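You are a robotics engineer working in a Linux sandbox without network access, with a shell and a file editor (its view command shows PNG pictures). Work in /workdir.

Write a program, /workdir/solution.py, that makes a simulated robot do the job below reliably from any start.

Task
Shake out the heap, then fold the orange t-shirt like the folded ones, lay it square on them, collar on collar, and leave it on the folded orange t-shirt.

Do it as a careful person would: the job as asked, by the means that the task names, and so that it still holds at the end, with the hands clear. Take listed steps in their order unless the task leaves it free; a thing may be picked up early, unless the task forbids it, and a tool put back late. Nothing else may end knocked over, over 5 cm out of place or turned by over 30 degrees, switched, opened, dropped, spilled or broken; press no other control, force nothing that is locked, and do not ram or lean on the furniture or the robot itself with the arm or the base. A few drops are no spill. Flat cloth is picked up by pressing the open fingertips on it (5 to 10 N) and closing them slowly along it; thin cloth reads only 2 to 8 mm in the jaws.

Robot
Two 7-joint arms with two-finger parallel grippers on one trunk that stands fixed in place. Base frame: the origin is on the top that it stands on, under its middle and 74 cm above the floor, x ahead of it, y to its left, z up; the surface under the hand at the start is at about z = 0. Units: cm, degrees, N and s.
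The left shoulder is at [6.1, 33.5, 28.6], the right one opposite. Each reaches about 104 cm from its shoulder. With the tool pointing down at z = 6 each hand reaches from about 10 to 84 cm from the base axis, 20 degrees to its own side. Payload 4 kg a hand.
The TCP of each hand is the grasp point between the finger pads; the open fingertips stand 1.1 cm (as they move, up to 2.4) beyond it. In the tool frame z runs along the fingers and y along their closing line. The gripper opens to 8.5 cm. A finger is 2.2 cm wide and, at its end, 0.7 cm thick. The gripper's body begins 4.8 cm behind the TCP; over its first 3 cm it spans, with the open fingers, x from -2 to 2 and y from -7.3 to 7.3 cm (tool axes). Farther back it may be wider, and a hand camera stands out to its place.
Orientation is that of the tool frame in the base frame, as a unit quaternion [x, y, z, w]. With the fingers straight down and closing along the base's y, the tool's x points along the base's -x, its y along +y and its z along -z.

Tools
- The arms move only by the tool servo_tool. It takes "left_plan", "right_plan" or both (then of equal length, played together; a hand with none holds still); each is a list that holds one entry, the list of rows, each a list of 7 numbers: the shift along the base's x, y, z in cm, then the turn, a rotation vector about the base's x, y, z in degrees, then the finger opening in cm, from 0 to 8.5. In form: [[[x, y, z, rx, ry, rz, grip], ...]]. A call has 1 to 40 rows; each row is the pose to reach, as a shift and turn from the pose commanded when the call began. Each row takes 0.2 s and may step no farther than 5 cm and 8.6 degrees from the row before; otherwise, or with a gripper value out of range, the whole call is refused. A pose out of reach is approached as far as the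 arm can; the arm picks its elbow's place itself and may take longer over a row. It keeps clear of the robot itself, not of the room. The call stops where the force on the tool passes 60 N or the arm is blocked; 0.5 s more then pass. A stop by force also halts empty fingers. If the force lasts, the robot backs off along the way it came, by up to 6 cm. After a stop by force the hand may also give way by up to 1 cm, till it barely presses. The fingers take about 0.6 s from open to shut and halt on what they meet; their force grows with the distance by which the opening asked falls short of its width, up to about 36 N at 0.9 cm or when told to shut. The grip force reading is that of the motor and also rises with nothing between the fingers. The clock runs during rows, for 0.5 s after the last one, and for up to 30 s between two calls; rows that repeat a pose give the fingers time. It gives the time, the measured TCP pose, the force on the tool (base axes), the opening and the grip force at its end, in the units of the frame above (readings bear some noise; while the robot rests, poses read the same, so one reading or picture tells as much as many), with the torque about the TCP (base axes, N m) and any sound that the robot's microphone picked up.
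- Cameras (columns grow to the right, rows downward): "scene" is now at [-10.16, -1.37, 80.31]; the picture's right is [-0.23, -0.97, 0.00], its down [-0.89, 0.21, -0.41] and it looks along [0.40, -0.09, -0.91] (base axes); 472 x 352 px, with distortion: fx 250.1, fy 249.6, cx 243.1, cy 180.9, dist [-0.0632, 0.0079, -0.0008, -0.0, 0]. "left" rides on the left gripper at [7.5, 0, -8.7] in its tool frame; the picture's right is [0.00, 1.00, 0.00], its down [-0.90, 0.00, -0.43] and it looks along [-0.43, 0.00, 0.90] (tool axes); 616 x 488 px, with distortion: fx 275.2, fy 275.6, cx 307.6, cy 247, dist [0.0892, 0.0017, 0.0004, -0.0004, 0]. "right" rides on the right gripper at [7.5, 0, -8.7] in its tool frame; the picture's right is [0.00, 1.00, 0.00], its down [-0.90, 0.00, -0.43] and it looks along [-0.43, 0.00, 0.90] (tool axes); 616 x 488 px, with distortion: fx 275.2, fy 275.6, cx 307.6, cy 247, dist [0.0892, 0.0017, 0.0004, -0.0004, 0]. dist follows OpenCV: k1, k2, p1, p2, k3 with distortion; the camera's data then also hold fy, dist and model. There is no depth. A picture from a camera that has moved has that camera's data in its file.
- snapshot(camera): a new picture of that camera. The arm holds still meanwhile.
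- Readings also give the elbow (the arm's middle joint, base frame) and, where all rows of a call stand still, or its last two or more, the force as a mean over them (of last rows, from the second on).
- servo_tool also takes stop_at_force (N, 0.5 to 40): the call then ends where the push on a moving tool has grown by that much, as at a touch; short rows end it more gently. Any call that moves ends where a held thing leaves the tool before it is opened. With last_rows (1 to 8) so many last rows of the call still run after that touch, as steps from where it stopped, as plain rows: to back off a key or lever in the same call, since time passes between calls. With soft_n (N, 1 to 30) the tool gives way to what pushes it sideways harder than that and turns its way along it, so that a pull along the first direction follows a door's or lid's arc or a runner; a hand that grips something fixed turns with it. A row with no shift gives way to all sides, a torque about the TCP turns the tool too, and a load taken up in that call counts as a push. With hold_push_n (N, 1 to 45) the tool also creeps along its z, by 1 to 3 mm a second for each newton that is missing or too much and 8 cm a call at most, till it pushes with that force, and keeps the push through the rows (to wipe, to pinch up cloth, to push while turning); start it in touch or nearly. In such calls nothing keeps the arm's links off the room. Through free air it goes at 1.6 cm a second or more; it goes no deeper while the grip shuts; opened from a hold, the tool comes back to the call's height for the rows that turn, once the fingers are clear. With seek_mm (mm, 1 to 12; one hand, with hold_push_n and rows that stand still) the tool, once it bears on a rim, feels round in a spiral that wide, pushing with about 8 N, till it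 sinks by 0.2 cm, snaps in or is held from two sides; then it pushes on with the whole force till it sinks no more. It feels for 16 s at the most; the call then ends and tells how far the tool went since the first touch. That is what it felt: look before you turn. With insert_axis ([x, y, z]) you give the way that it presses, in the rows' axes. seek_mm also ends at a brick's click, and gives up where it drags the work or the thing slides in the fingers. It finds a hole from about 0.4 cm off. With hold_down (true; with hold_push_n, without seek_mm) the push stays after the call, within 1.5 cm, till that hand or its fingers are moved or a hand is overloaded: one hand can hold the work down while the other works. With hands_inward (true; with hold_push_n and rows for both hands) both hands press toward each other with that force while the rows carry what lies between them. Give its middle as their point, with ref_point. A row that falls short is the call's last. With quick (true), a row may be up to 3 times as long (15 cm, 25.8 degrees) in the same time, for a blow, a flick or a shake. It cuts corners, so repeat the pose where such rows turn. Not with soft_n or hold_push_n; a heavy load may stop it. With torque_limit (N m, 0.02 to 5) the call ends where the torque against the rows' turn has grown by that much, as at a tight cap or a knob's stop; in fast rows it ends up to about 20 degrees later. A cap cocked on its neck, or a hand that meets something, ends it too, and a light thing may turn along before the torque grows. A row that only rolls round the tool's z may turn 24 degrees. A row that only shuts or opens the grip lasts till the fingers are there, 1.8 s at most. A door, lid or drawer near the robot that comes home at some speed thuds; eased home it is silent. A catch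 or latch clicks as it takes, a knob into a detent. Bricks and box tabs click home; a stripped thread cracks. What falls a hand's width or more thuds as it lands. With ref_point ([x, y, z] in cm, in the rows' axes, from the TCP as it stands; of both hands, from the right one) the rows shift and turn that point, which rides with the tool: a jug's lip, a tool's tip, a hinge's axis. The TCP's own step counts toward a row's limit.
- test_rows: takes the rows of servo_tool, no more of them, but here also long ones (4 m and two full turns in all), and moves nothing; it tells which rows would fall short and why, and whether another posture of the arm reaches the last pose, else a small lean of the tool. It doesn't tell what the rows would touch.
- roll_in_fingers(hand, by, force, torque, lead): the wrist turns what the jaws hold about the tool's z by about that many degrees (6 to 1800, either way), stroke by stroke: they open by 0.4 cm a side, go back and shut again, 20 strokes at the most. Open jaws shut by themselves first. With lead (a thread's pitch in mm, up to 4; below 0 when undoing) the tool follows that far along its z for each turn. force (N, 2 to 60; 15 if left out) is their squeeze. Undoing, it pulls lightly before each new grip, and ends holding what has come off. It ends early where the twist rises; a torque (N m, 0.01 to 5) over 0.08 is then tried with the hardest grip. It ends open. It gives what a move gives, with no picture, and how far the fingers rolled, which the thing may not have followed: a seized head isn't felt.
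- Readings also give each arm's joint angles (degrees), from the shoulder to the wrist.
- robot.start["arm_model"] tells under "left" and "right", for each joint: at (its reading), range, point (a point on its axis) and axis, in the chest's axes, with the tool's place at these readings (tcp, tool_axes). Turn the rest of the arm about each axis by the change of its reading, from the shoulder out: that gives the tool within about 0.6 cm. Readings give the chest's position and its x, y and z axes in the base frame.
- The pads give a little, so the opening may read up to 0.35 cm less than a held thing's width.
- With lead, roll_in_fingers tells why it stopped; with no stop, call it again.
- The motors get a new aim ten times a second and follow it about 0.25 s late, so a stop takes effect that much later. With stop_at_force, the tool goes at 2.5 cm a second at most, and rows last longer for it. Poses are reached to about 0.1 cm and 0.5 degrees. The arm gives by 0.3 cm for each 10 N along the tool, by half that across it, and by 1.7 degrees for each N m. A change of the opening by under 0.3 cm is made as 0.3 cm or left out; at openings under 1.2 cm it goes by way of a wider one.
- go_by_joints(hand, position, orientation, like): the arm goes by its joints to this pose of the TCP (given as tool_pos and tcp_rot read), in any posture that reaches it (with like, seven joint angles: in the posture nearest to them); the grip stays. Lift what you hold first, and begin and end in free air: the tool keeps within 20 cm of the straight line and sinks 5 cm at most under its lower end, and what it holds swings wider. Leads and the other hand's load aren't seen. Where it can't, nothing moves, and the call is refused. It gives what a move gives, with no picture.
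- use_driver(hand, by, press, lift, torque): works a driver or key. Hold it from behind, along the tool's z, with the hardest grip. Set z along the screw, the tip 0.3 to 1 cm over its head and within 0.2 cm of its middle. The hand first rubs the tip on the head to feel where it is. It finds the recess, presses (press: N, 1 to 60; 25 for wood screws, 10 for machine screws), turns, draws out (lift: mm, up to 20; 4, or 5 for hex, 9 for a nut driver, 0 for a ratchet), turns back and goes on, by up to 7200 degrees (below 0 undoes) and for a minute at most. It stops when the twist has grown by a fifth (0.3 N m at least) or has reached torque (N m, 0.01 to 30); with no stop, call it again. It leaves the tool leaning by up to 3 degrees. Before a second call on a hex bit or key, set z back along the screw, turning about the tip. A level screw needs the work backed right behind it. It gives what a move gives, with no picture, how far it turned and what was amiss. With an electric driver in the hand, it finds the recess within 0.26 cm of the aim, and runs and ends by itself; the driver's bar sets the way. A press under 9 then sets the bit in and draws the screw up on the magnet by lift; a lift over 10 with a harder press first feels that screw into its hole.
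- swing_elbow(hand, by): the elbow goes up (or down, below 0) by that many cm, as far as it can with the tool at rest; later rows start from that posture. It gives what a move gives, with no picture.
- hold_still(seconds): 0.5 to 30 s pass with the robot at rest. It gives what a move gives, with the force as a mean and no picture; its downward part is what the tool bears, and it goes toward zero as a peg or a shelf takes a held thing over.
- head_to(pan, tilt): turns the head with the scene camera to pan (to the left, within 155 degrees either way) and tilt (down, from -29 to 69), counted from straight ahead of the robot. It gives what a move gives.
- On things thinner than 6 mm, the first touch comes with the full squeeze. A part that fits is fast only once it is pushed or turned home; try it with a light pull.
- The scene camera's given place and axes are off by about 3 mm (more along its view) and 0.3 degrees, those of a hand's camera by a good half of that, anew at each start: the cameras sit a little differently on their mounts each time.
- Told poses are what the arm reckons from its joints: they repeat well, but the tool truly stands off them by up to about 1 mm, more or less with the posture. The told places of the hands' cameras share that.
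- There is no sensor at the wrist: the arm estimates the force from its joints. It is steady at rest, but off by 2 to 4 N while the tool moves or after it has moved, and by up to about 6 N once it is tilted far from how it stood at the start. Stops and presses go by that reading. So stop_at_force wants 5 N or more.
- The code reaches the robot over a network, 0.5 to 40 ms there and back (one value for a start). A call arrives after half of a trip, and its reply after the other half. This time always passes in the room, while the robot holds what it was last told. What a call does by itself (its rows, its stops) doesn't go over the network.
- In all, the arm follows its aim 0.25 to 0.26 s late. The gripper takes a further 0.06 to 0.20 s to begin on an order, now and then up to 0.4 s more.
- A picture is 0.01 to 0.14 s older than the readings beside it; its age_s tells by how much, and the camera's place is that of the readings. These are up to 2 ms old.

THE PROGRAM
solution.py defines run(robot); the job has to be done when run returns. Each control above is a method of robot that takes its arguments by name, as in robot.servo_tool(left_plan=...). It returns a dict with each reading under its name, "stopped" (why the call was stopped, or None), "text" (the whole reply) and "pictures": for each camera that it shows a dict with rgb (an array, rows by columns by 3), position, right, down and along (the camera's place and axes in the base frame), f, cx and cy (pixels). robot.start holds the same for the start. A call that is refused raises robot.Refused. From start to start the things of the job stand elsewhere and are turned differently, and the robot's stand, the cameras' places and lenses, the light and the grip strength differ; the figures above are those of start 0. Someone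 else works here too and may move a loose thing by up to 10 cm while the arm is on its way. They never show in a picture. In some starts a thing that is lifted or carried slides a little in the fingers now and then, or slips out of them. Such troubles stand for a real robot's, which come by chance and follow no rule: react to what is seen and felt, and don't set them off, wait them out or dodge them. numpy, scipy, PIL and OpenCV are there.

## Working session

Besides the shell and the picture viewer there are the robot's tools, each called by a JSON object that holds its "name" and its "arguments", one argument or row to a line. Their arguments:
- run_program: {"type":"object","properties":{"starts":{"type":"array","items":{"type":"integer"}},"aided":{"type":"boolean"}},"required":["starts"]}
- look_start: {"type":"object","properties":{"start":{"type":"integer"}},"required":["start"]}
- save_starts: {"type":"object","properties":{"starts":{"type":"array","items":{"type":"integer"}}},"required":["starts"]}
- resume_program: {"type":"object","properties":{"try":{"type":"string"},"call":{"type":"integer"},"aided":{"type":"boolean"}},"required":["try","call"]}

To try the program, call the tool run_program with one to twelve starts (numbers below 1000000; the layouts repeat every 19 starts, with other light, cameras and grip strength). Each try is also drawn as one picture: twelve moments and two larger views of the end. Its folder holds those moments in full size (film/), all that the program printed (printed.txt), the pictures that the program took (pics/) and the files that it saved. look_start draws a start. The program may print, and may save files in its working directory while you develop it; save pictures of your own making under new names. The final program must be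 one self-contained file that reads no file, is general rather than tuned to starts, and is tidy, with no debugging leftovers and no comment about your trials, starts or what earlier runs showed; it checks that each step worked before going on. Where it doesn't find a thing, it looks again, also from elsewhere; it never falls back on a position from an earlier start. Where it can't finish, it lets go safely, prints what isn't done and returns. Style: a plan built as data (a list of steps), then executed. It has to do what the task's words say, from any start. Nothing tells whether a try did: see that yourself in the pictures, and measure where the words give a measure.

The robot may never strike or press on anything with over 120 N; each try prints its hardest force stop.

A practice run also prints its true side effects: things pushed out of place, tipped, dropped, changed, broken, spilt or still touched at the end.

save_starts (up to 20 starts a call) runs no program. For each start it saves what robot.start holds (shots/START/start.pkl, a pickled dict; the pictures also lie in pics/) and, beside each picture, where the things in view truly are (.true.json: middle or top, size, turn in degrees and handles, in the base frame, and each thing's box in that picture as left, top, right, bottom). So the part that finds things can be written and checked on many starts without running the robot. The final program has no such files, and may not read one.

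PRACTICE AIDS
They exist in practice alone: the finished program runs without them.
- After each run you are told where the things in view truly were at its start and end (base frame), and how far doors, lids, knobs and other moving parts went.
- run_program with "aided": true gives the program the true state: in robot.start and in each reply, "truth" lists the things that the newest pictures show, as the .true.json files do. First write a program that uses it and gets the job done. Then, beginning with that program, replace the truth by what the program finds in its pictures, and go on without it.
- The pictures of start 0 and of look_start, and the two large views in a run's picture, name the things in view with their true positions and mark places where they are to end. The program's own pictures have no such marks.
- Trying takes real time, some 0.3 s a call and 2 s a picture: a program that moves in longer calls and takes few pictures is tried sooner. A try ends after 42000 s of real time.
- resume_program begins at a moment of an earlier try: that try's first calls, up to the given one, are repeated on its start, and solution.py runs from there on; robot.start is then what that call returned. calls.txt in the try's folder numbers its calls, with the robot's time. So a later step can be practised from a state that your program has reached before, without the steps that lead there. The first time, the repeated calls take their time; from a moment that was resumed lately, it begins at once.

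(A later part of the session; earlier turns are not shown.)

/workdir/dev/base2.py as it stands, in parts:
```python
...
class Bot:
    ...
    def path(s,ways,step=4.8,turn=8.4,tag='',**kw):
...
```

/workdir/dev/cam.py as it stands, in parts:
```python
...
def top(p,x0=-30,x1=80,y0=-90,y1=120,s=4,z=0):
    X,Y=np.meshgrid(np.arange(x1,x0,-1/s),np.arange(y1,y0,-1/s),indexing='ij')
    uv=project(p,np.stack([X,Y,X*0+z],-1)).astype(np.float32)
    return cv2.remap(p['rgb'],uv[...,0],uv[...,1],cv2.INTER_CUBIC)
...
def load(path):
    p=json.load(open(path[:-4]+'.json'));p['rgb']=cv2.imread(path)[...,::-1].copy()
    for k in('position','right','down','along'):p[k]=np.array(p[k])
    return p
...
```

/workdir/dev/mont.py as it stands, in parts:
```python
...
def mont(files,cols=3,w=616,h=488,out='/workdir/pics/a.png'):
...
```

```bash
cd /workdir; cat dev/sim.py; cat dev/l2.py; cat dev/cam.py dev/mont.py; nproc
```

```text
"""local stand-in for the robot and the cloth"""
import sys,os,pickle,json,time,numpy as np,cv2
sys.path.insert(0,'/workdir/dev')
from scipy.spatial.transform import Rotation as Rot,Slerp
from kin import Arm
from fake import ik
from cloth import *
import cam
HANDS=('left','right')
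def tipz(g):return float(np.interp(g,[0,2,4,6,8.5],[2.4,2.33,2.14,1.8,1.1]))
def un(v):return v/np.linalg.norm(v)
def texture():
    s=8;T=np.zeros((2,72*s,80*s,3),np.uint8);T[:]=(238,112,38)
    r=lambda v:int((22-v)*s)
    for k in(0,1):
        for a,b in((-17,-22),(-28,-33.5)):T[k,r(a):r(b)]=(205,205,205)
    t=np.zeros((30,190),np.uint8);cv2.putText(t,'SITE CREW',(2,26),0,1.1,255,4);t=cv2.resize(t,(int(20.5*s),4*s))
    T[1,r(2):r(2)+4*s,int(29.75*s):int(29.75*s)+t.shape[1]][t>127]=(75,50,45)
    for d in(7.5,9.5):cv2.ellipse(T[1],(40*s,r(19)),(int(d*s),int((d+1)*s)),0,0,180,(200,88,28),2)
    return T
TEX=texture()
def tube(a,b,r,n=10,k=6):
    d=un(b-a);e=un(np.cross(d,[.3,.5,.81]));f=np.cross(d,e);t=np.arange(n)*2*np.pi/n;ring=np.outer(np.cos(t),e)+np.outer(np.sin(t),f)
    L=[(a-d*r,0.01),(a-d*r*.7,.7*r)]+[(a+(b-a)*i/k,r) for i in range(k+1)]+[(b+d*r*.7,.7*r),(b+d*r,.01)]
    V=np.vstack([c+ring*q for c,q in L]);T=[]
    for i in range(len(L)-1):
        for j in range(n):p,q=i*n+j,i*n+(j+1)%n;T+=[(p,q,p+n),(q,q+n,p+n)]
    return V,np.array(T,np.int64)
def normals(V,T):
    N=np.zeros_like(V);n=np.cross(V[T[:,1]]-V[T[:,0]],V[T[:,2]]-V[T[:,0]])
    for k in range(3):np.add.at(N,T[:,k],n)
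    return N/(np.linalg.norm(N,axis=1)[:,None]+1e-9)
class Refused(Exception):pass
class Sim:
    Refused=Refused
    def __init__(s,start=0,seed=0,out=None,heap=True,**kw):
        s.rs=np.random.RandomState(seed);s.out=out;s.no=start%19
        d=pickle.load(open(f'/workdir/shots/{s.no}/start.pkl','rb'));s.d0=d
        tr=json.load(open(f'/workdir/shots/{s.no}/pics/000_scene.true.json'))['things']
        for c in HANDS:tr+=json.load(open(f'/workdir/shots/{s.no}/pics/000_{c}.true.json'))['things']
        f=[t for t in tr if t['name'].startswith('folded') and t['centre'][2]>2][0]
        s.pile=np.array(f['centre'][:2]+[0.]);s.pyaw=np.radians(f['yaw']-90)
        hp=[t for t in tr if 'work' in t['name']];s.heap0=np.array(hp[0]['centre']) if hp else s.pile+[0,63,0]
        s.arm={h:Arm(d['arm_model'][h]) for h in HANDS};s.q={h:np.array(d['arm_model'][h]['at']) for h in HANDS}
        s.P={};s.R={}
        for h in HANDS:s.P[h],s.R[h]=s.arm[h].fk(s.q[h])[:2]
        s.g={h:8.5 for h in HANDS};s.gc=dict(s.g);s.held={h:None for h in HANDS};s.pan,s.tilt=d['head pan, tilt'];s.t=0;s.active=0;s.film=[];s.tf=0;s.npic=0;s.calls=0;s.notes=[];s.layers=9
        s.c=Cloth(**kw)
        a=s.pyaw*.4;s.tax=np.array([np.cos(a),np.sin(a),0]);s.tay=np.array([-np.sin(a),np.cos(a),0])
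        s.tc=s.pile+s.tax*(24-40)+s.tay*(np.linalg.norm((s.heap0-s.pile)[:2])+15-67.5)
        s.boxes();s.asleep=0
        if heap:s.make_heap()
        s.start=s.read();s.start['pictures']={c:s.picture(c) for c in('scene','left','right')};s.start['arm_model']=d['arm_model']
    def boxes(s):
        s.pax=np.array([np.cos(s.pyaw),np.sin(s.pyaw),0]);s.pay=np.array([-s.pax[1],s.pax[0],0])
        s.c.BX=p4([s.tc+[0,0,-3],[40,67.5,3],s.tax,s.pile+s.pax*1.2+[0,0,1],[16.2,13.2,2.2],s.pax])
    def make_heap(s):
        c=s.c;k=s.rs.randint(4);fn=f'/tmp/heap{k}.npy'
        if not os.path.exists(fn):
            rs=np.random.RandomState(k);i=c.near(*[(0,-12),(3,-16),(-4,-8),(8,-20)][k]);c.x[:,:3]=np.c_[c.U-c.U[i],60+rs.rand(c.n)*.1];c.w[i]=0;BX=c.BX;c.BX=p4([[0,0,-3],[99,99,3],[1,0,0]]);dm=c.damp;c.damp=4
            for _ in range(200):c.step()
            c.tv[i,2]=-40
            for _ in range(120):c.step()
            c.w[i]=1
            for _ in range(80):c.step()
            c.BX=BX;c.damp=dm;np.save(fn,c.x)
        x=np.load(fn);x[:,:2]-=x[:,:2].mean(0);x[:,:3]=Rot.from_euler('z',s.rs.uniform(0,6.28)).apply(x[:,:3]);x[:,:2]+=s.heap0[:2];c.x[:]=x;c.v[:]=0;s.asleep=99
    # ---- physics
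    def caps(s,h):
        p,R,g=s.P[h],s.R[h],s.g[h];L=lambda x,y,z:p+R@[x,y,z];t=tipz(g)
        o=[(L(x,k*(g/2+.45),t-.5),L(x,k*(g/2+.7),-4),.5) for k in(1,-1) for x in(-.6,.6)]
        o+=[(L(0,k*(g/2+1),-4),L(0,k*3,-9),1.6) for k in(1,-1)]
        return o+[(L(0,0,-9),L(0,0,-27),4.2),(L(7.5,-3,-10),L(7.5,3,-10),1.5)]
    def links(s,h):
        P=s.arm[h].fk(s.q[h])[2];b=P[0].copy();b[2]=2
        return[(b,P[1],4.6),(P[1],P[3],4.6),(P[3],P[5],4.0)]
    def floor_at(s,p):
        d=p-s.pile-s.pax*1.2
        if abs(d@s.pax)<16.8 and abs(d@s.pay)<13.8:return 3.7
        return 0.
    def grip(s,h,dt):
        c=s.c;g0=s.g[h];H=s.held[h];R=s.R[h];p=s.P[h]
        lo=0 if H is None else .25
        g=g0+np.clip(max(s.gc[h],lo)-g0,-14*dt,14*dt);s.g[h]=g
        if g>g0+1e-9 and H is not None and g>1.0:c.w[H['i']]=1;s.held[h]=H=None
        if g<g0-1e-9 and H is None and s.gc[h]<2.6 and g0>.5:
            q=(c.x[:,:3]-p)@R;t=tipz(g0);tip=p+R[:,2]*t;low=tip[2]-abs(R[2,1])*g0/2;press=low<s.floor_at(tip)+1.0
            m=(abs(q[:,0])<1.35)&(abs(q[:,1])<g0/2+.4)&(q[:,2]>-3)&(q[:,2]<(t+1.8 if press else t))&(c.w>0)
            if m.any():
                H=s.held[h]={'i':np.where(m)[0],'q':q[m],'g':g0,'press':press and q[m][:,2].min()>t-2.5};c.w[m]=0
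                s.notes.append(f"{s.t:.1f} {h} grips {m.sum()} at "+str(sorted({tuple((np.round(u/4)*4).astype(int).tolist()) for u in c.U[m]})))
        if H is not None:
            q=H['q'].copy();k=max(g,.9)/H['g'] if H['g']>.9 else 1
            if H['press']:q[:,2]+=tipz(g)-tipz(H['g'])-np.maximum(0,H['g']/2-abs(q[:,1]))*np.sqrt(max(0,1-k*k))*.9
            q[:,1]*=k;c.tv[H['i'],:3]=(q@R.T+p-c.x[H['i'],:3])/dt
    def tick(s,dt=.01):
        c=s.c;s.t+=dt
        for h in HANDS:s.grip(h,dt)
        near=any(s.held[h] is not None or np.abs(c.x[:,:3]-s.P[h]).max(1).min()<7 for h in HANDS)
        s.asleep=0 if near or (s.asleep<30 and np.abs(c.v).max()>12) else s.asleep+1
        if s.asleep<30:
            CP=[]
            for h in HANDS:
                k=s.caps(h)
                if s.held[h] is not None or s.P[h][2]<s.floor_at(s.P[h])+3.5:k=k[4:]
                CP+=[(a,b,(r+.35,0,0)) for a,b,r in k+s.lk[h]]
            CP+=[((-1,0,0),(-14,0,80),(3,0,0))]
            c.CP=p4(np.array(CP).reshape(-1,3));c.step(dt);s.active+=dt
        if s.out and s.t>=s.tf and s.asleep<30:s.tf=s.t+s.every;s.film.append(s.view())
    every=1.0
    def play(s,traj,grips,dur):
        """traj[h]: joints at row ends"""
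        s.lk={h:s.links(h) for h in HANDS};T=np.r_[0,np.cumsum(dur)];F={};t=np.arange(0,T[-1]+.5,.01);stop=None
        for h in traj:
            k=[s.arm[h].fk(q)[:2] for q in traj[h]];ts=np.clip(t[:,None]-np.linspace(.15,.35,5),0,T[-1])
            P=np.array([a for a,_ in k]);Q=Rot.from_matrix([b for _,b in k]);tt=ts.mean(1).clip(0,T[-1])
            F[h]=(np.stack([np.interp(ts,T,P[:,j]).mean(1) for j in range(3)],1),Slerp(T,Q)(tt).as_matrix(),np.stack([np.interp(tt,T,np.array(traj[h])[:,j]) for j in range(7)],1))
        for i,ti in enumerate(t):
            for h in traj:
                s.P[h],s.R[h],s.q[h]=F[h][0][i].copy(),F[h][1][i],F[h][2][i]
                tip=s.P[h]+s.R[h][:,2]*tipz(s.g[h]);pen=s.floor_at(tip)-tip[2]+abs(s.R[h][2,1])*s.g[h]/2
                if pen>1.2 and not any('deep' in n for n in s.notes[-2:]):s.notes.append(f'{s.t:.1f} {h} too deep {pen:.1f}')
                if grips and ti>.12:s.gc[h]=grips[h][min(len(dur)-1,np.searchsorted(T,ti-.12)-1)]
            if i%10==0:s.lk={h:s.links(h) for h in HANDS};s.clash()
            s.tick()
            if all(s.held[h] is not None for h in HANDS) and i%5==0:
                a,b=(s.held[h]['i'] for h in HANDS);c=s.c
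                e=(np.linalg.norm(c.x[a,None,:3]-c.x[None,b,:3],axis=2)-np.linalg.norm(c.U[a,None]-c.U[None,b],axis=2)).max()
                if e>3.5:h=HANDS[s.rs.randint(2)];s.drop(h);stop=f'stopped in row 1 ({h} hand): the held thing left the tool';s.notes.append(f'{s.t:.1f} torn out of {h}')
            if s.slip and s.t>s.slip[0]:
                hs=[h for h in HANDS if s.held[h] is not None and s.P[h][2]>12]
                if hs:s.slip.pop(0);s.drop(hs[0]);stop=f'stopped in row 1 ({hs[0]} hand): the held thing left the tool';s.notes.append(f'{s.t:.1f} slipped')
            if stop:
                for _ in range(50):s.tick()
                break
        return stop
    slip=None
    def drop(s,h):s.c.w[s.held[h]['i']]=1;s.held[h]=None
    def clash(s):
        A={h:s.lk[h]+s.caps(h)[4:] for h in HANDS};pts=lambda k:(np.vstack([np.linspace(a,b,9) for a,b,r in k]),np.repeat([r for a,b,r in k],9))
        (a,ra),(b,rb)=pts(A['left']),pts(A['right']);d=(np.linalg.norm(a[:,None]-b[None],axis=2)-ra[:,None]-rb[None]).min()
        if d<1 and not any('clash' in n for n in s.notes[-2:]):s.notes.append(f'{s.t:.1f} arms clash {d:.1f}')
        for h in HANDS:
            a,r=pts(A[h][1:]);z=(a[:,2]-r).min()
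            if z<0 and not any('table' in n for n in s.notes[-2:]):s.notes.append(f'{s.t:.1f} {h} hits table {z:.1f}')
    # ---- interface
    def read(s,stop=None,text=''):
        o={'time_s':round(s.t,1),'stopped':stop,'text':text,'head pan, tilt':[s.pan,s.tilt],'pictures':{},'chest position':[0,0,28.59],'chest axes':np.eye(3).tolist()}
        for h in HANDS:
            tip=s.P[h]+s.R[h][:,2]*tipz(s.g[h]);pen=s.floor_at(tip)+.3-tip[2]
            o.update({h+'_tool_pos':s.P[h].round(2).tolist(),h+'_tcp_rot':Rot.from_matrix(s.R[h]).as_quat().round(4).tolist(),h+'_contact_force':[0,0,round(max(0,pen)*20,1)],h+'_finger_gap':round(float(s.g[h]),2),h+'_joint angles':s.q[h].round(1).tolist(),h+'_elbow':s.arm[h].fk(s.q[h])[2][3].round(1).tolist()})
        c=s.c;at=lambda *u:c.x[c.near(*u),:3].round(1).tolist()
        o['truth']=[{'name':'orange work t-shirt','own_corners':[at(24,-47),at(-24,-47),at(-36.9,2.9),at(36.9,2.9)],'neck':at(0,16),'lies_open':0},{'name':'folded orange t-shirt','centre':[*s.pile[:2],2.9],'yaw':90+np.degrees(s.pyaw)}]
        return o
    def rows(s,kw,check=True):
        traj={};grips={};short={}
        for h in HANDS:
            if kw.get(h+'_plan') is None:continue
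            rows=np.array(kw[h+'_plan'][0],float);k=3 if kw.get('quick') else 1
            if check:
                r=np.vstack([np.zeros(7),rows]);Q=Rot.from_rotvec(r[:,3:6],degrees=True)
                if len(rows)>40 or np.linalg.norm(np.diff(r[:,:3],axis=0),axis=1).max()>5*k+1e-6 or np.degrees((Q[1:]*Q[:-1].inv()).magnitude()).max()>8.6*k+1e-6 or rows[:,6].min()<0 or rows[:,6].max()>8.5:raise Refused('bad rows')
            q=s.q[h];traj[h]=[q];grips[h]=rows[:,6]
            for i,row in enumerate(rows):
                p=s.P[h]+row[:3];R=Rot.from_rotvec(row[3:6],degrees=True).as_matrix()@s.R[h];q,t,r=ik(s.arm[h],q,p,R);traj[h].append(q)
                e=np.linalg.norm(t-p)+Rot.from_matrix(R@r.T).magnitude()*10
                if e>.5:short.setdefault(h,[]).append((i+1,round(e,1),q.round().tolist()))
        return traj,grips,short
    def servo_tool(s,**kw):
        traj,grips,short=s.rows(kw);n=len(next(iter(grips.values())));s.calls+=1
        for h in short:s.notes.append(f'{s.t:.1f} {h} short {max(short[h],key=lambda r:r[1])}')
        dur=np.max([np.abs(np.diff(traj[h],axis=0)).max(1)/70 for h in traj]+[np.full(n,.2)],axis=0)
        return s.read(s.play(traj,grips,dur))
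    def test_rows(s,**kw):
        short=s.rows(kw,False)[2];o=s.read(text='every row is in reach' if not short else 'would fall short '+str(short))
        for h in short:o[h+' hand would fall short']=short[h]
        return o
    def go_by_joints(s,hand,position,orientation,like=None):
        q,t,r=ik(s.arm[hand],s.q[hand] if like is None else like,np.array(position),Rot.from_quat(orientation).as_matrix(),200)
        if np.linalg.norm(t-position)>.5:raise Refused('out of reach')
        s.play({hand:list(np.linspace(s.q[hand],q,11))},None,np.full(10,max(.1,np.abs(q-s.q[hand]).max()/200)));return s.read()
    def wait(s,t):
        s.lk={h:s.links(h) for h in HANDS}
        for _ in range(int(t*100)):s.tick()
    def hold_still(s,seconds):s.wait(seconds);return s.read()
    def head_to(s,pan,tilt):
        if not(-29<=tilt<=69):raise Refused('tilt')
        s.pan,s.tilt=pan,tilt;s.wait(1.3);return s.read()
    def snapshot(s,camera):
        o=s.read();p=o['pictures'][camera]=s.picture(camera);s.wait(.05)
        if s.out:
            s.npic+=1;n=f'{s.out}/{s.npic:03d}_{camera}';cam.save(n+'.png',p['rgb']);json.dump({k:np.asarray(v).tolist() for k,v in p.items() if k!='rgb'},open(n+'.json','w'))
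        return o
    # ---- pictures
    def picture(s,c):
        p={k:v for k,v in s.d0['pictures'][c].items()};H,W=p['rgb'].shape[:2]
        if c=='scene':
            a,t=np.radians([s.pan,s.tilt]);al=np.array([np.cos(a)*np.cos(t),np.sin(a)*np.cos(t),-np.sin(t)]);r=np.array([np.sin(a),-np.cos(a),0]);d=np.cross(al,r)
            p.update(position=np.array([-16,0,87.5])+9*al-2.5*d,right=r,down=d,along=al)
        else:R=s.R[c];p.update(position=s.P[c]+R@[7.5,0,-8.7],right=R[:,1].copy(),down=R@[-.9028,0,-.43],along=R@[-.43,0,.9028])
        q=dict(p);q['position']=p['position']+s.camoff.get(c,0)
        p['rgb']=s.render(q,W,H,c);return p
    camoff={}
    _rays={}
    def render(s,p,W,H,own=None,arms=True):
        key=(W,H,p['f'])
        if key not in s._rays:
            g=np.stack(np.meshgrid(np.arange(W),np.arange(H)),-1).reshape(-1,1,2).astype(float)
            s._rays[key]=cv2.undistortPoints(g,np.array([[p['f'],0,p['cx']],[0,p['fy'],p['cy']],[0,0,1]]),np.array(p['dist'],float))[:,0]
        xy=s._rays[key];D=xy[:,:1]*p['right']+xy[:,1:]*p['down']+p['along'];o=p['position'];t=np.where(D[:,2]<-1e-3,-o[2]/np.minimum(D[:,2],-1e-3),1e5)
        X=o+D*t[:,None]-s.tc;a,b=X@s.tax,X@s.tay;tab=(abs(a)<40)&(abs(b)<67.5)
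        im=np.where(tab[:,None],np.array([214,184,140.])*(1+.04*np.sin(a*1.7+np.sin(b*.1)*3))[:,None],[128,124,118.]);Z=np.where(tab,1/t,1e-5);G=np.zeros((W*H,4));ID=np.zeros(W*H,np.int64)
        Lt=un(np.array([-.5,.3,.8]))
        def draw(V,T,U,id0):
            Q=p4(cam.project(p,V));z=(V-o)@p['along'];Q[:,2]=np.where((z>1)&(Q[:,0]>-9e3),1/np.maximum(z,1),-1);A=p4(U);N=normals(V,T);A[:,2]=abs(N@Lt)*.6+abs(((V-o)*N).sum(1))/np.linalg.norm(V-o,axis=1)*.4
            raster(Q,A,T,len(T),W,H,Z,G,ID,id0)
        c=s.c;draw(c.x[:,:3],c.T,c.U,2)
        U=c.U.copy();U[:,0]=np.clip(U[:,0],-13.75,13.75);U[:,1]=np.maximum(U[:,1],-17.3);k=abs(c.U[:,0])>13.75;U[k,1]=np.minimum(U[k,1],15.4)
        for z,dy in((3.7,0),(2.8,0),(1.9,-.7),(.8,-.7)):draw(s.pile-np.outer(U[:,1]-.85,s.pax)+np.outer(U[:,0]+dy,s.pay)+[0,0,z],c.T,U,2)
        if arms:
            for h in HANDS:
                k=s.caps(h)
                for a,b,r in s.links(h)+[(s.P[h]-s.R[h][:,2]*18,s.P[h]-s.R[h][:,2]*31,4.3)]:V,T=tube(a,b,r);draw(V,T,V[:,:2],4)
                for a,b,r in k[:6]+[(k[6][0]-s.R[h][:,2]*2,k[6][0]-s.R[h][:,2]*8,3.6)]+([k[7]] if own!=h else []):V,T=tube(a,b,r);draw(V,T,V[:,:2],6)
        m=(ID==2)|(ID==3);im[m]=TEX[3-ID[m],np.clip((22-G[m,1])*8,0,575).astype(int),np.clip((G[m,0]+40)*8,0,639).astype(int)]
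        im[(ID==4)|(ID==5)]=(222,214,210);im[ID>5]=(40,38,38);m=ID>0;im[m]*=(.55+.5*G[m,2])[:,None]
        im=im.reshape(H,W,3);Zd=(1/Z).reshape(H,W).clip(0,200).astype(np.float32);im*=(1-.3*np.clip((Zd-cv2.GaussianBlur(np.minimum(Zd,cv2.erode(Zd,np.ones((7,7)))+4),(0,0),2))/1.5,0,1)*(Zd<200))[...,None]
        return np.clip(cv2.GaussianBlur(im,(0,0),.7)+s.rs.randn(H,W,3)*2,0,255).astype(np.uint8)
    def free(s,o,at,f,W,H,arms=True,up=(0,0,1)):
        o=np.array(o,float);al=un(at-o);r=un(np.cross(al,up))
        return s.render(dict(position=o,along=al,right=r,down=np.cross(al,r),f=f,fy=f,cx=W/2,cy=H/2,dist=[0]*5),W,H,arms=arms)
    eye=(150,70,90)
    def view(s):
        at=s.pile+[0,15,25];im=s.free(at+s.eye-[30,0,25],at,430,320,260);cv2.putText(im,f'{s.t:.1f}',(3,14),0,.5,(0,255,0),1);return im
    def topview(s,f=3000,arms=False):return s.free(s.pile+[0,0,400],s.pile+[0,0,0.],f,640,520,arms,s.pax)
    def score(s):
        d=s.c.x[:,:3]-s.pile;a,b=d@s.pax,d@s.pay;n=s.c.near(0,16)
        return f'along {a.min():.1f}..{a.max():.1f} (+-18.2) across {b.min():.1f}..{b.max():.1f} (+-13.8) top {d[:,2].max():.1f} neck {a[n]:.1f},{b[n]:.1f},{d[n,2]:.1f}'
    def sheet(s,name='/workdir/pics/a.png',cols=6,extra=(),n=24):
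        f=[s.film[i] for i in np.unique(np.linspace(0,len(s.film)-1,n).astype(int))] if s.film else []
        while len(f)%cols:f.append(f[0]*0)
        rows=[np.hstack(f[i:i+cols]) for i in range(0,len(f),cols)]
        if len(extra):e=np.hstack(extra);rows.append(np.pad(e,((0,0),(0,max(0,320*cols-e.shape[1])),(0,0)))[:,:320*cols])
        cam.save(name,np.vstack(rows))
    def hang(s,pts):
        """put the shirt into both hands: pts[h]=(u,v)"""
        c=s.c;a,b=(np.array(pts[h],float) for h in HANDS);d=un(b-a);n=np.array([-d[1],d[0]]);n*=np.sign(((c.U-a)@n).mean());e=un(s.P['right']-s.P['left'])
        k=np.linalg.norm(s.P['right']-s.P['left'])/np.linalg.norm(b-a)
        c.x[:,:3]=s.P['left']+np.outer((c.U-a)@d*k,e)+np.outer((c.U-a)@n,[0,0,-1])+s.rs.randn(c.n,3)*.05;c.v[:]=0
        for h in HANDS:
            m=np.where(np.linalg.norm(c.U-pts[h],axis=1)<1.6)[0];c.w[m]=0;s.held[h]={'i':m,'q':(c.x[m,:3]-s.P[h])@s.R[h],'g':.5,'press':False};s.g[h]=.25;s.gc[h]=0
        s.asleep=0
    def place(s,h,p,R,like=(0,20,0,90,0,70,0)):
        s.q[h],s.P[h],s.R[h]=ik(s.arm[h],like,np.array(p,float),R.as_matrix(),300)
if __name__=='__main__':
    t=time.time();s=Sim(8);print(time.time()-t)
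    import mont
    mont.mont([s.start['pictures'][c]['rgb'][...,::-1] for c in('scene','left','right')]+[s.d0['pictures'][c]['rgb'][...,::-1] for c in('scene','left','right')],3)
import sys;sys.path.insert(0,'/workdir/dev')
from sim import *
exec(open('/workdir/dev/base2.py').read());exec(open('/workdir/dev/x1.py').read())
def small(s,TV,n=12,k=.75,name='/workdir/pics/a.png'):
    s.sheet(name,extra=TV,n=n);im=cv2.imread(name);cv2.imwrite(name,cv2.resize(im,None,fx=k,fy=k,interpolation=cv2.INTER_AREA))
def tv(s,c,f=2400):return s.free(np.r_[c[:2],400],np.r_[c[:2],0],f,640,320,False,(1,0,0))
if __name__=='__main__':
  s=Sim(int(sys.argv[1]),out='/tmp',heap=False,Lb=float(sys.argv[2]));s.every=.4;c=s.c;b=Bot(s);b.verb=False;A,B,W=frame(b);X,Y=np.eye(3)[:2]
  ym=s.pile[1]+float(sys.argv[3]);ys={'left':ym+30.2,'right':ym-28.2}
  def line(x,z,ln=0,g=None,**k):return dict({h:(q,b.aim(h,q,-UP-Y*SIDE[h]*.4+X*ln,-Y*SIDE[h]),g) for h in HANDS for q in[np.array([x,ys[h],z+(2.5 if h=='right' and ys[h]<s.pile[1]+12 else 0)])]},**k)
  for h in HANDS:s.place(h,*line(45,62)[h][:2],like=(0,20,0,90,0,70,90*SIDE[h]))
  s.hang({'left':(14,13.5),'right':(14,-45)})
  m=c.U[:,0]>14;d=c.U[:,0]-14;c.x[:,2]=s.P['left'][2]+(c.U[:,1]-13.5)/-58.5*(s.P['right'][2]-s.P['left'][2])-abs(d);c.x[:,0]=45-np.tanh(d)*.5
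  for h in HANDS:H=s.held[h];H['q']=(c.x[H['i'],:3]-s.P[h])@s.R[h]
  c.damp=4;s.wait(1.5);c.damp=1.2;s.film=[];b.last=s.read();b.grip={h:0 for h in HANDS}
  sg=-1;x2=52;TV=[]
  try:
    b.path([line(x2+sg*26,54),line(x2-sg*1,28.5),line(x2+sg*26,5.5,-sg*.5)],tag='S')
    b.fast([line(x2+sg*26,5.5,-sg*.5,3.5,n=2),line(x2+sg*30,13,-sg*.5,3.5)])
    TV+=[tv(s,np.array([40,ym]))]
    at=lambda u,v:c.x[c.near(u,v),:3]*[1,1,0]
    pts={'left':(at(-11,-17),X),'right':(at(11,-17),X)} if sys.argv[4]=='a' else {'right':(at(-11,-17),X),'left':(at(11,-17),X)}
    for h in HANDS:pts[h][0][2]=s.floor_at(pts[h][0])+.3
    f=b.pinch(pts);b.shut(f,HANDS);mid=(b.pos('left')+b.pos('right'))/2;e=unit(b.pos('left')-b.pos('right'));a0=np.arctan2(e[1],e[0]);a1=np.arctan2(B[1],B[0]);w=np.linalg.norm(b.pos('left')-b.pos('right'))/2
    def pair(m,a,ln=0,g=None,**k):
        e=np.array([np.cos(a),np.sin(a),0]);n=np.cross(e,UP);return dict({h:(q,b.aim(h,q,-UP-e*SIDE[h]*.2+n*ln,e*np.sign(np.cos(a0))),g) for h in HANDS for q in[m+e*SIDE[h]*w]},**k)
    print(np.degrees([a0,a1]));a0=a1+(a0-a1+np.pi)%(2*np.pi)-np.pi;top=mid*[1,1,0]+UP*45
    b.path([pair(mid+UP*8,a0),pair(top,a0)]+[pair(top+(W(-21,0,44)-top)*t,a0+(a1-a0)*t) for t in(.33,.67,1)]+[pair(W(16,0,7.5),a1,-.4)])
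    b.fast([pair(W(16,0,7.5),a1,-.4,4,n=2),pair(W(19,0,15),a1,-.4,4)])
    TV+=[s.topview(2400)[100:420]]
  except RuntimeError as e:print(e)
  print(s.score(),s.t,*s.notes,sep='\n');small(s,TV,18)
import numpy as np,cv2,json
def project(p,P):
    P=np.asarray(P,float);d=P-np.asarray(p['position'])
    z=d@np.asarray(p['along']);x=d@np.asarray(p['right'])/z;y=d@np.asarray(p['down'])/z
    k1,k2,p1,p2,k3=p['dist'];r=x*x+y*y;g=1+k1*r+k2*r*r+k3*r**3
    u=x*g+2*p1*x*y+p2*(r+2*x*x);v=y*g+p1*(r+2*y*y)+2*p2*x*y
    uv=np.stack([u*p['f']+p['cx'],v*p['fy']+p['cy']],-1)
    uv[(z<1)|(r>3)]=-1e4
    return uv
def top(p,x0=-30,x1=80,y0=-90,y1=120,s=4,z=0):
    X,Y=np.meshgrid(np.arange(x1,x0,-1/s),np.arange(y1,y0,-1/s),indexing='ij')
    uv=project(p,np.stack([X,Y,X*0+z],-1)).astype(np.float32)
    return cv2.remap(p['rgb'],uv[...,0],uv[...,1],cv2.INTER_CUBIC)
def grid(im,x1,y1,s,step=10):
    im=im.copy()
    H,W=im.shape[:2]
    for x in range(-200,200,step):
        r=int((x1-x)*s)
        if 0<=r<H:
            im[r,::4]=(0,0,255);cv2.putText(im,str(x),(0,r),0,.35,(0,255,255),1)
    for y in range(-200,200,step):
        c=int((y1-y)*s)
        if 0<=c<W:
            im[::4,c]=(0,0,255);cv2.putText(im,str(y),(c,10),0,.35,(0,255,255),1)
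    return im
def load(path):
    p=json.load(open(path[:-4]+'.json'));p['rgb']=cv2.imread(path)[...,::-1].copy()
    for k in('position','right','down','along'):p[k]=np.array(p[k])
    return p
def save(n,im):cv2.imwrite(n,im[...,::-1])
import sys,cv2,numpy as np
def mont(files,cols=3,w=616,h=488,out='/workdir/pics/a.png'):
    ims=[]
    for f in files:
        im=cv2.imread(f) if isinstance(f,str) else f
        k=min(w/im.shape[1],h/im.shape[0]);im=cv2.resize(im,None,fx=k,fy=k,interpolation=cv2.INTER_CUBIC if k>1 else cv2.INTER_AREA)
        c=np.zeros((h,w,3),np.uint8);c[:min(h,im.shape[0]),:min(w,im.shape[1])]=im[:h,:w]
        if isinstance(f,str):cv2.putText(c,'/'.join(f.split('/')[-3::2]),(3,14),0,.45,(0,255,0),1)
        ims.append(c)
    while len(ims)%cols:ims.append(ims[0]*0)
    cv2.imwrite(out,np.vstack([np.hstack(ims[i:i+cols]) for i in range(0,len(ims),cols)]))
if __name__=='__main__':
    cols=int(sys.argv[1]);w=int(sys.argv[2]);mont(sys.argv[3:],cols,w,int(w*488/616))
2
```

View /workdir/start0/pics/000_scene.png

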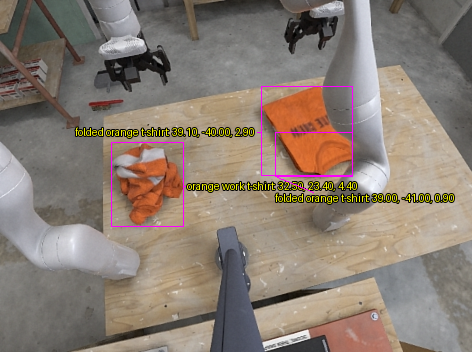

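```bash
cd /workdir; python3 -c "
import json
d=json.load(open('shots/0/pics/000_scene.true.json'));print(json.dumps(d)[:2500])
"; grep -h -o "lies_open[^,}]*" -r runs/*/printed.txt runs/*/pics/*.json 2>/dev/null | sort | uniq -c | head; ls runs/007_start3 runs/007_start3/pics; tail -30 runs/007_start3/printed.txt; cat dev/fake.py dev/kin.py
```

```text
{"time_s": 0.0, "things": [{"name": "pile", "top": [38.8, -40.0, 3.5], "size": [28.0, 36.0], "yaw": 101.0}, {"name": "orange work t-shirt", "centre": [32.5, 23.4, 4.4], "corners": [[38.5, 33.2, 0.3], [17.1, 28.0, 0.7], [26.7, 11.6, 0.9], [40.8, 18.1, 6.2]], "top_z": 14.5, "own_corners": [[30.6, 32.6, 0.4], [34.6, 22.6, 0.2], [18.8, 29.8, 1.2], [37.6, 30.9, 0.1]], "lies_open": 0.12, "neck": [30.8, 12.0, 0.4], "box": [111, 142, 183, 226]}, {"name": "folded orange t-shirt", "centre": [39.1, -40.0, 2.9], "size": [28.6, 37.2, 2.0], "yaw": 102.0, "tilt": 0, "foot_top_z": [2.0, 3.9], "box": [261, 86, 352, 175]}, {"name": "folded orange t-shirt", "centre": [39.0, -41.0, 0.9], "size": [28.6, 37.2, 2.0], "yaw": 100.0, "tilt": 0, "foot_top_z": [-0.4, 2.2], "box": [275, 132, 352, 176]}]}
      1 lies_open': 0.07
      3 lies_open': 0.1
      7 lies_open': 0.12
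runs/007_start3:
calls.txt
film
film.png
pics
printed.txt
solution.py

runs/007_start3/pics:
036_scene.json
036_scene.png
040_scene.json
040_scene.png
043_scene.json
043_scene.png
044_left.json
044_left.png
045_right.json
045_right.png
051_left.json
051_left.png
052_right.json
052_right.png
059_right.json
059_right.png
063_left.json
063_left.png
066_left.json
066_left.png
067_right.json
067_right.png
072_scene.json
072_scene.png
   truth [[24.0, 31.5, 0.9], [35.9, 21.6, 0.1], [23.7, -23.9, 5.2], [57.5, 17.1, 0.1]] neck [40.2, -11.6, 0.2] open 0.48
time_s: 74.4
left_tool_pos: [25.74, 31.03, 2.96]
left_tcp_rot: [0.986, -0.002, -0.168, -0.003]
left_contact_force: [-0.5, 1.4, 7.0]
left_mean force: [-0.24, 0.64, 6.88]
left_moment: [-0.15, -0.29, -0.05]
left_finger_gap: 0.32
left_gripper_force: 12.6
left_joint angles: [6.2, 35.0, 3.1, 134.2, -5.0, 30.3, 1.7]
left_elbow: [30.12, 30.92, 63.0]
right_tool_pos: [55.74, 17.73, 2.68]
right_tcp_rot: [0.2
   truth [[24.0, 31.5, 0.9], [35.9, 21.6, 0.1], [23.7, -23.9, 5.2], [57.5, 17.1, 0.1]] neck [40.2, -11.6, 0.2] open 0.48
[793s sim 75.5] path stop=None 
   left [25.73, 31.03, 10.73] F[0.6, 1.8, -0.3] gap 0.28 q[7.5, 21.4, 4.5, 130.9, -3.1, 47.2, -0.1] 
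   right [55.57, 17.58, 10.1] F[-0.6, -1.1, -0.2] gap 0.32 q[47.9, 69.8, 12.9, 24.0, -11.9, 86.8, 114.2]
   truth [[25.1, 31.8, 7.3], [35.9, 21.7, 0.2], [23.3, -23.2, 5.3], [57.3, 16.9, 7.5]] neck [40.9, -10.3, 0.2] open 0.46
   truth [[25.2, 31.8, 7.3], [35.9, 21.7, 0.2], [23.3, -23.2, 5.3], [57.3, 16.9, 7.5]] neck [40.9, -10.3, 0.2] open 0.46
   truth [[25.2, 31.8, 7.3], [35.9, 21.7, 0.2], [23.3, -23.2, 5.3], [57.3, 16.9, 7.5]] neck [40.9, -10.3, 0.2] open 0.46
[1010s sim 80.6] path stop=stopped in row 23 (left hand): the held thing left the tool; the commanded pose is now the measured one 
   left [52.03, 36.06, 69.99] F[0.8, 0.8, 0.3] gap 0.0 q[-11.1, 3.9, 11.2, 44.1, -26.8, 92.7, 105.8] 
   right [51.94, -10.1, 69.98] F[1.5, -1.2, -2.0] gap 0.32 q[47.6, 6.2, 24.5, 43.6, -1.5, 83.3, 72.1]
   truth [[52.5, 6.0, 17.9], [58.9, -7.7, 1.0], [55.5, -18.9, 4.5], [54.2, -10.9, 67.7]] neck [51.5, -20.1, 35.7] open 0.12
[1048s sim 81.8] head stop=None 
   left [52.03, 36.06, 69.97] F[0.6, 0.7, 0.1] gap 0.0 q[-11.1, 3.8, 11.2, 44.2, -26.8, 92.6, 105.7] 
   right [51.94, -10.09, 69.94] F[1.7, -1.0, -2.5] gap 0.32 q[47.5, 6.2, 24.5, 43.5, -1.6, 83.3, 72.2]
   truth [[55.3, 2.6, 15.5], [63.6, -6.7, 0.3], [60.3, -11.5, 2.8], [54.2, -10.9, 67.7]] neck [60.3, -8.8, 33.5] open 0.09
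   truth [[55.3, 2.3, 15.4], [63.6, -6.7, 0.3], [60.3, -11.5, 2.8], [54.2, -10.9, 67.7]] neck [60.2, -9.1, 33.5] open 0.09
wall 1798684115.9031808
"""kinematics-only stand-in, to check reach before a real run"""
import sys,pickle,numpy as np,re
sys.path.insert(0,'/workdir/dev')
from kin import *
def ik(arm,q,p,R,iters=30):
    q=np.array(q,float)
    for it in range(iters):
        t,r,P,A=arm.fk(q)
        e=np.r_[p-t,Rot.from_matrix(R@r.T).as_rotvec()*25]
        if np.linalg.norm(e)<.02:break
        J=np.vstack([np.cross(A,t-P).T,A.T*25])
        w=np.ones(7)
        for k in range(3):
            Jw=J*w;d=np.degrees(w*(Jw.T@np.linalg.solve(Jw@Jw.T+np.eye(6)*1.0,e)))
            d*=min(1,10/np.abs(d).max())
            bad=((q+d<arm.rng[:,0])|(q+d>arm.rng[:,1]))&(w>0)&((np.abs(q-arm.rng[:,0])<1e-6)|(np.abs(q-arm.rng[:,1])<1e-6))
            if not bad.any():break
            w[bad]=0
        q=np.clip(q+d,arm.rng[:,0],arm.rng[:,1])
    t,r,P,A=arm.fk(q)
    return q,t,r
class Fake:
    def __init__(s,q,truth):
        d=pickle.load(open('/workdir/shots/3/start.pkl','rb'));s.arm={h:Arm(d['arm_model'][h]) for h in q};s.q=q;s.t=0;s.truth=truth;s.start=s.read()
    def read(s):
        o={'time_s':round(s.t,1),'stopped':None,'text':'','truth':[s.truth],'pictures':{'left':0,'right':0,'scene':0}}
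        for h in s.q:
            t,r,_,_=s.arm[h].fk(s.q[h]);o.update({h+'_tool_pos':t.round(2).tolist(),h+'_tcp_rot':Rot.from_matrix(r).as_quat(),h+'_contact_force':0,h+'_finger_gap':.4,h+'_joint angles':np.round(s.q[h]).tolist()})
        return o
    def servo_tool(s,**k):
        for h in s.q:
            if h+'_plan' in k:
                t0,r0,_,_=s.arm[h].fk(s.q[h]);n=len(k[h+'_plan'][0])
                for i,row in enumerate(k[h+'_plan'][0]):
                    p=t0+row[:3];R=Rot.from_rotvec(row[3:6],degrees=True).as_matrix()@r0
                    s.q[h],t,r=ik(s.arm[h],s.q[h],p,R)
                    if np.linalg.norm(t-p)>.3:print('SHORT',h,i,p.round(1),np.linalg.norm(t-p).round(1),s.q[h].round())
        s.t+=.2*n+.5
        return s.read()
    def test_rows(s,**k):return s.read()
    snapshot=head_to=hold_still=test_rows
import numpy as np,pickle
from scipy.spatial.transform import Rotation as Rot
def rotm(a,t):
    x,y,z=a;c,s=np.cos(t),np.sin(t);C=1-c
    return np.array([[c+x*x*C,x*y*C-z*s,x*z*C+y*s],[y*x*C+z*s,c+y*y*C,y*z*C-x*s],[z*x*C-y*s,z*y*C+x*s,c+z*z*C]])
class Arm:
    def __init__(s,m,chest=(0,0,28.59)):
        s.at=np.array(m['at']);s.rng=np.array(m['range']);s.p=np.array(m['point'])+chest;s.a=np.array(m['axis']);s.a/=np.linalg.norm(s.a,axis=1)[:,None]
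        s.tcp=np.array(m['tcp'])+chest;s.R=Rot.from_matrix(np.array(m['tool_axes']).T).as_matrix()
    def fk(s,q):
        R=np.eye(3);t=np.zeros(3);P=[];A=[]
        for i in range(7):
            P.append(R@s.p[i]+t);A.append(R@s.a[i])
            r=rotm(s.a[i],np.radians(q[i]-s.at[i]));t=t+R@(s.p[i]-r@s.p[i]);R=R@r
        return R@s.tcp+t,R@s.R,np.array(P),np.array(A)
if __name__=='__main__':
    d=pickle.load(open('/workdir/shots/3/start.pkl','rb'))
    np.set_printoptions(precision=2,suppress=True)
    for h in('left','right'):
        a=Arm(d['arm_model'][h]);p,R,P,A=a.fk(np.zeros(7));print(p,R,P,A,sep='\n')
    print(a.fk([-73.4, 8.6, -47.0, 145.1, -80.4, 73.0, 149.4])[0])
```

```bash
cd /workdir; cat > /tmp/tv.py <<'E'
import sys;sys.path.insert(0,'/workdir/dev')
import cam,numpy as np,cv2,json,mont
ims=[]
for k in range(19):
    p=cam.load(f'shots/{k}/pics/000_scene.png');s=1.7
    im=cam.top(p,-30,90,-95,105,s)[...,::-1].copy()
    for x in(0,50):im[int((90-x)*s),::3]=(0,0,255)
    for y in(0,50,-50):im[::3,int((105-y)*s)]=(0,0,255)
    cv2.putText(im,str(k),(3,18),0,.7,(0,255,0),2);ims.append(im)
mont.mont(ims,5,340,204)
E
python3 /tmp/tv.py
```

```text
(no output)
```

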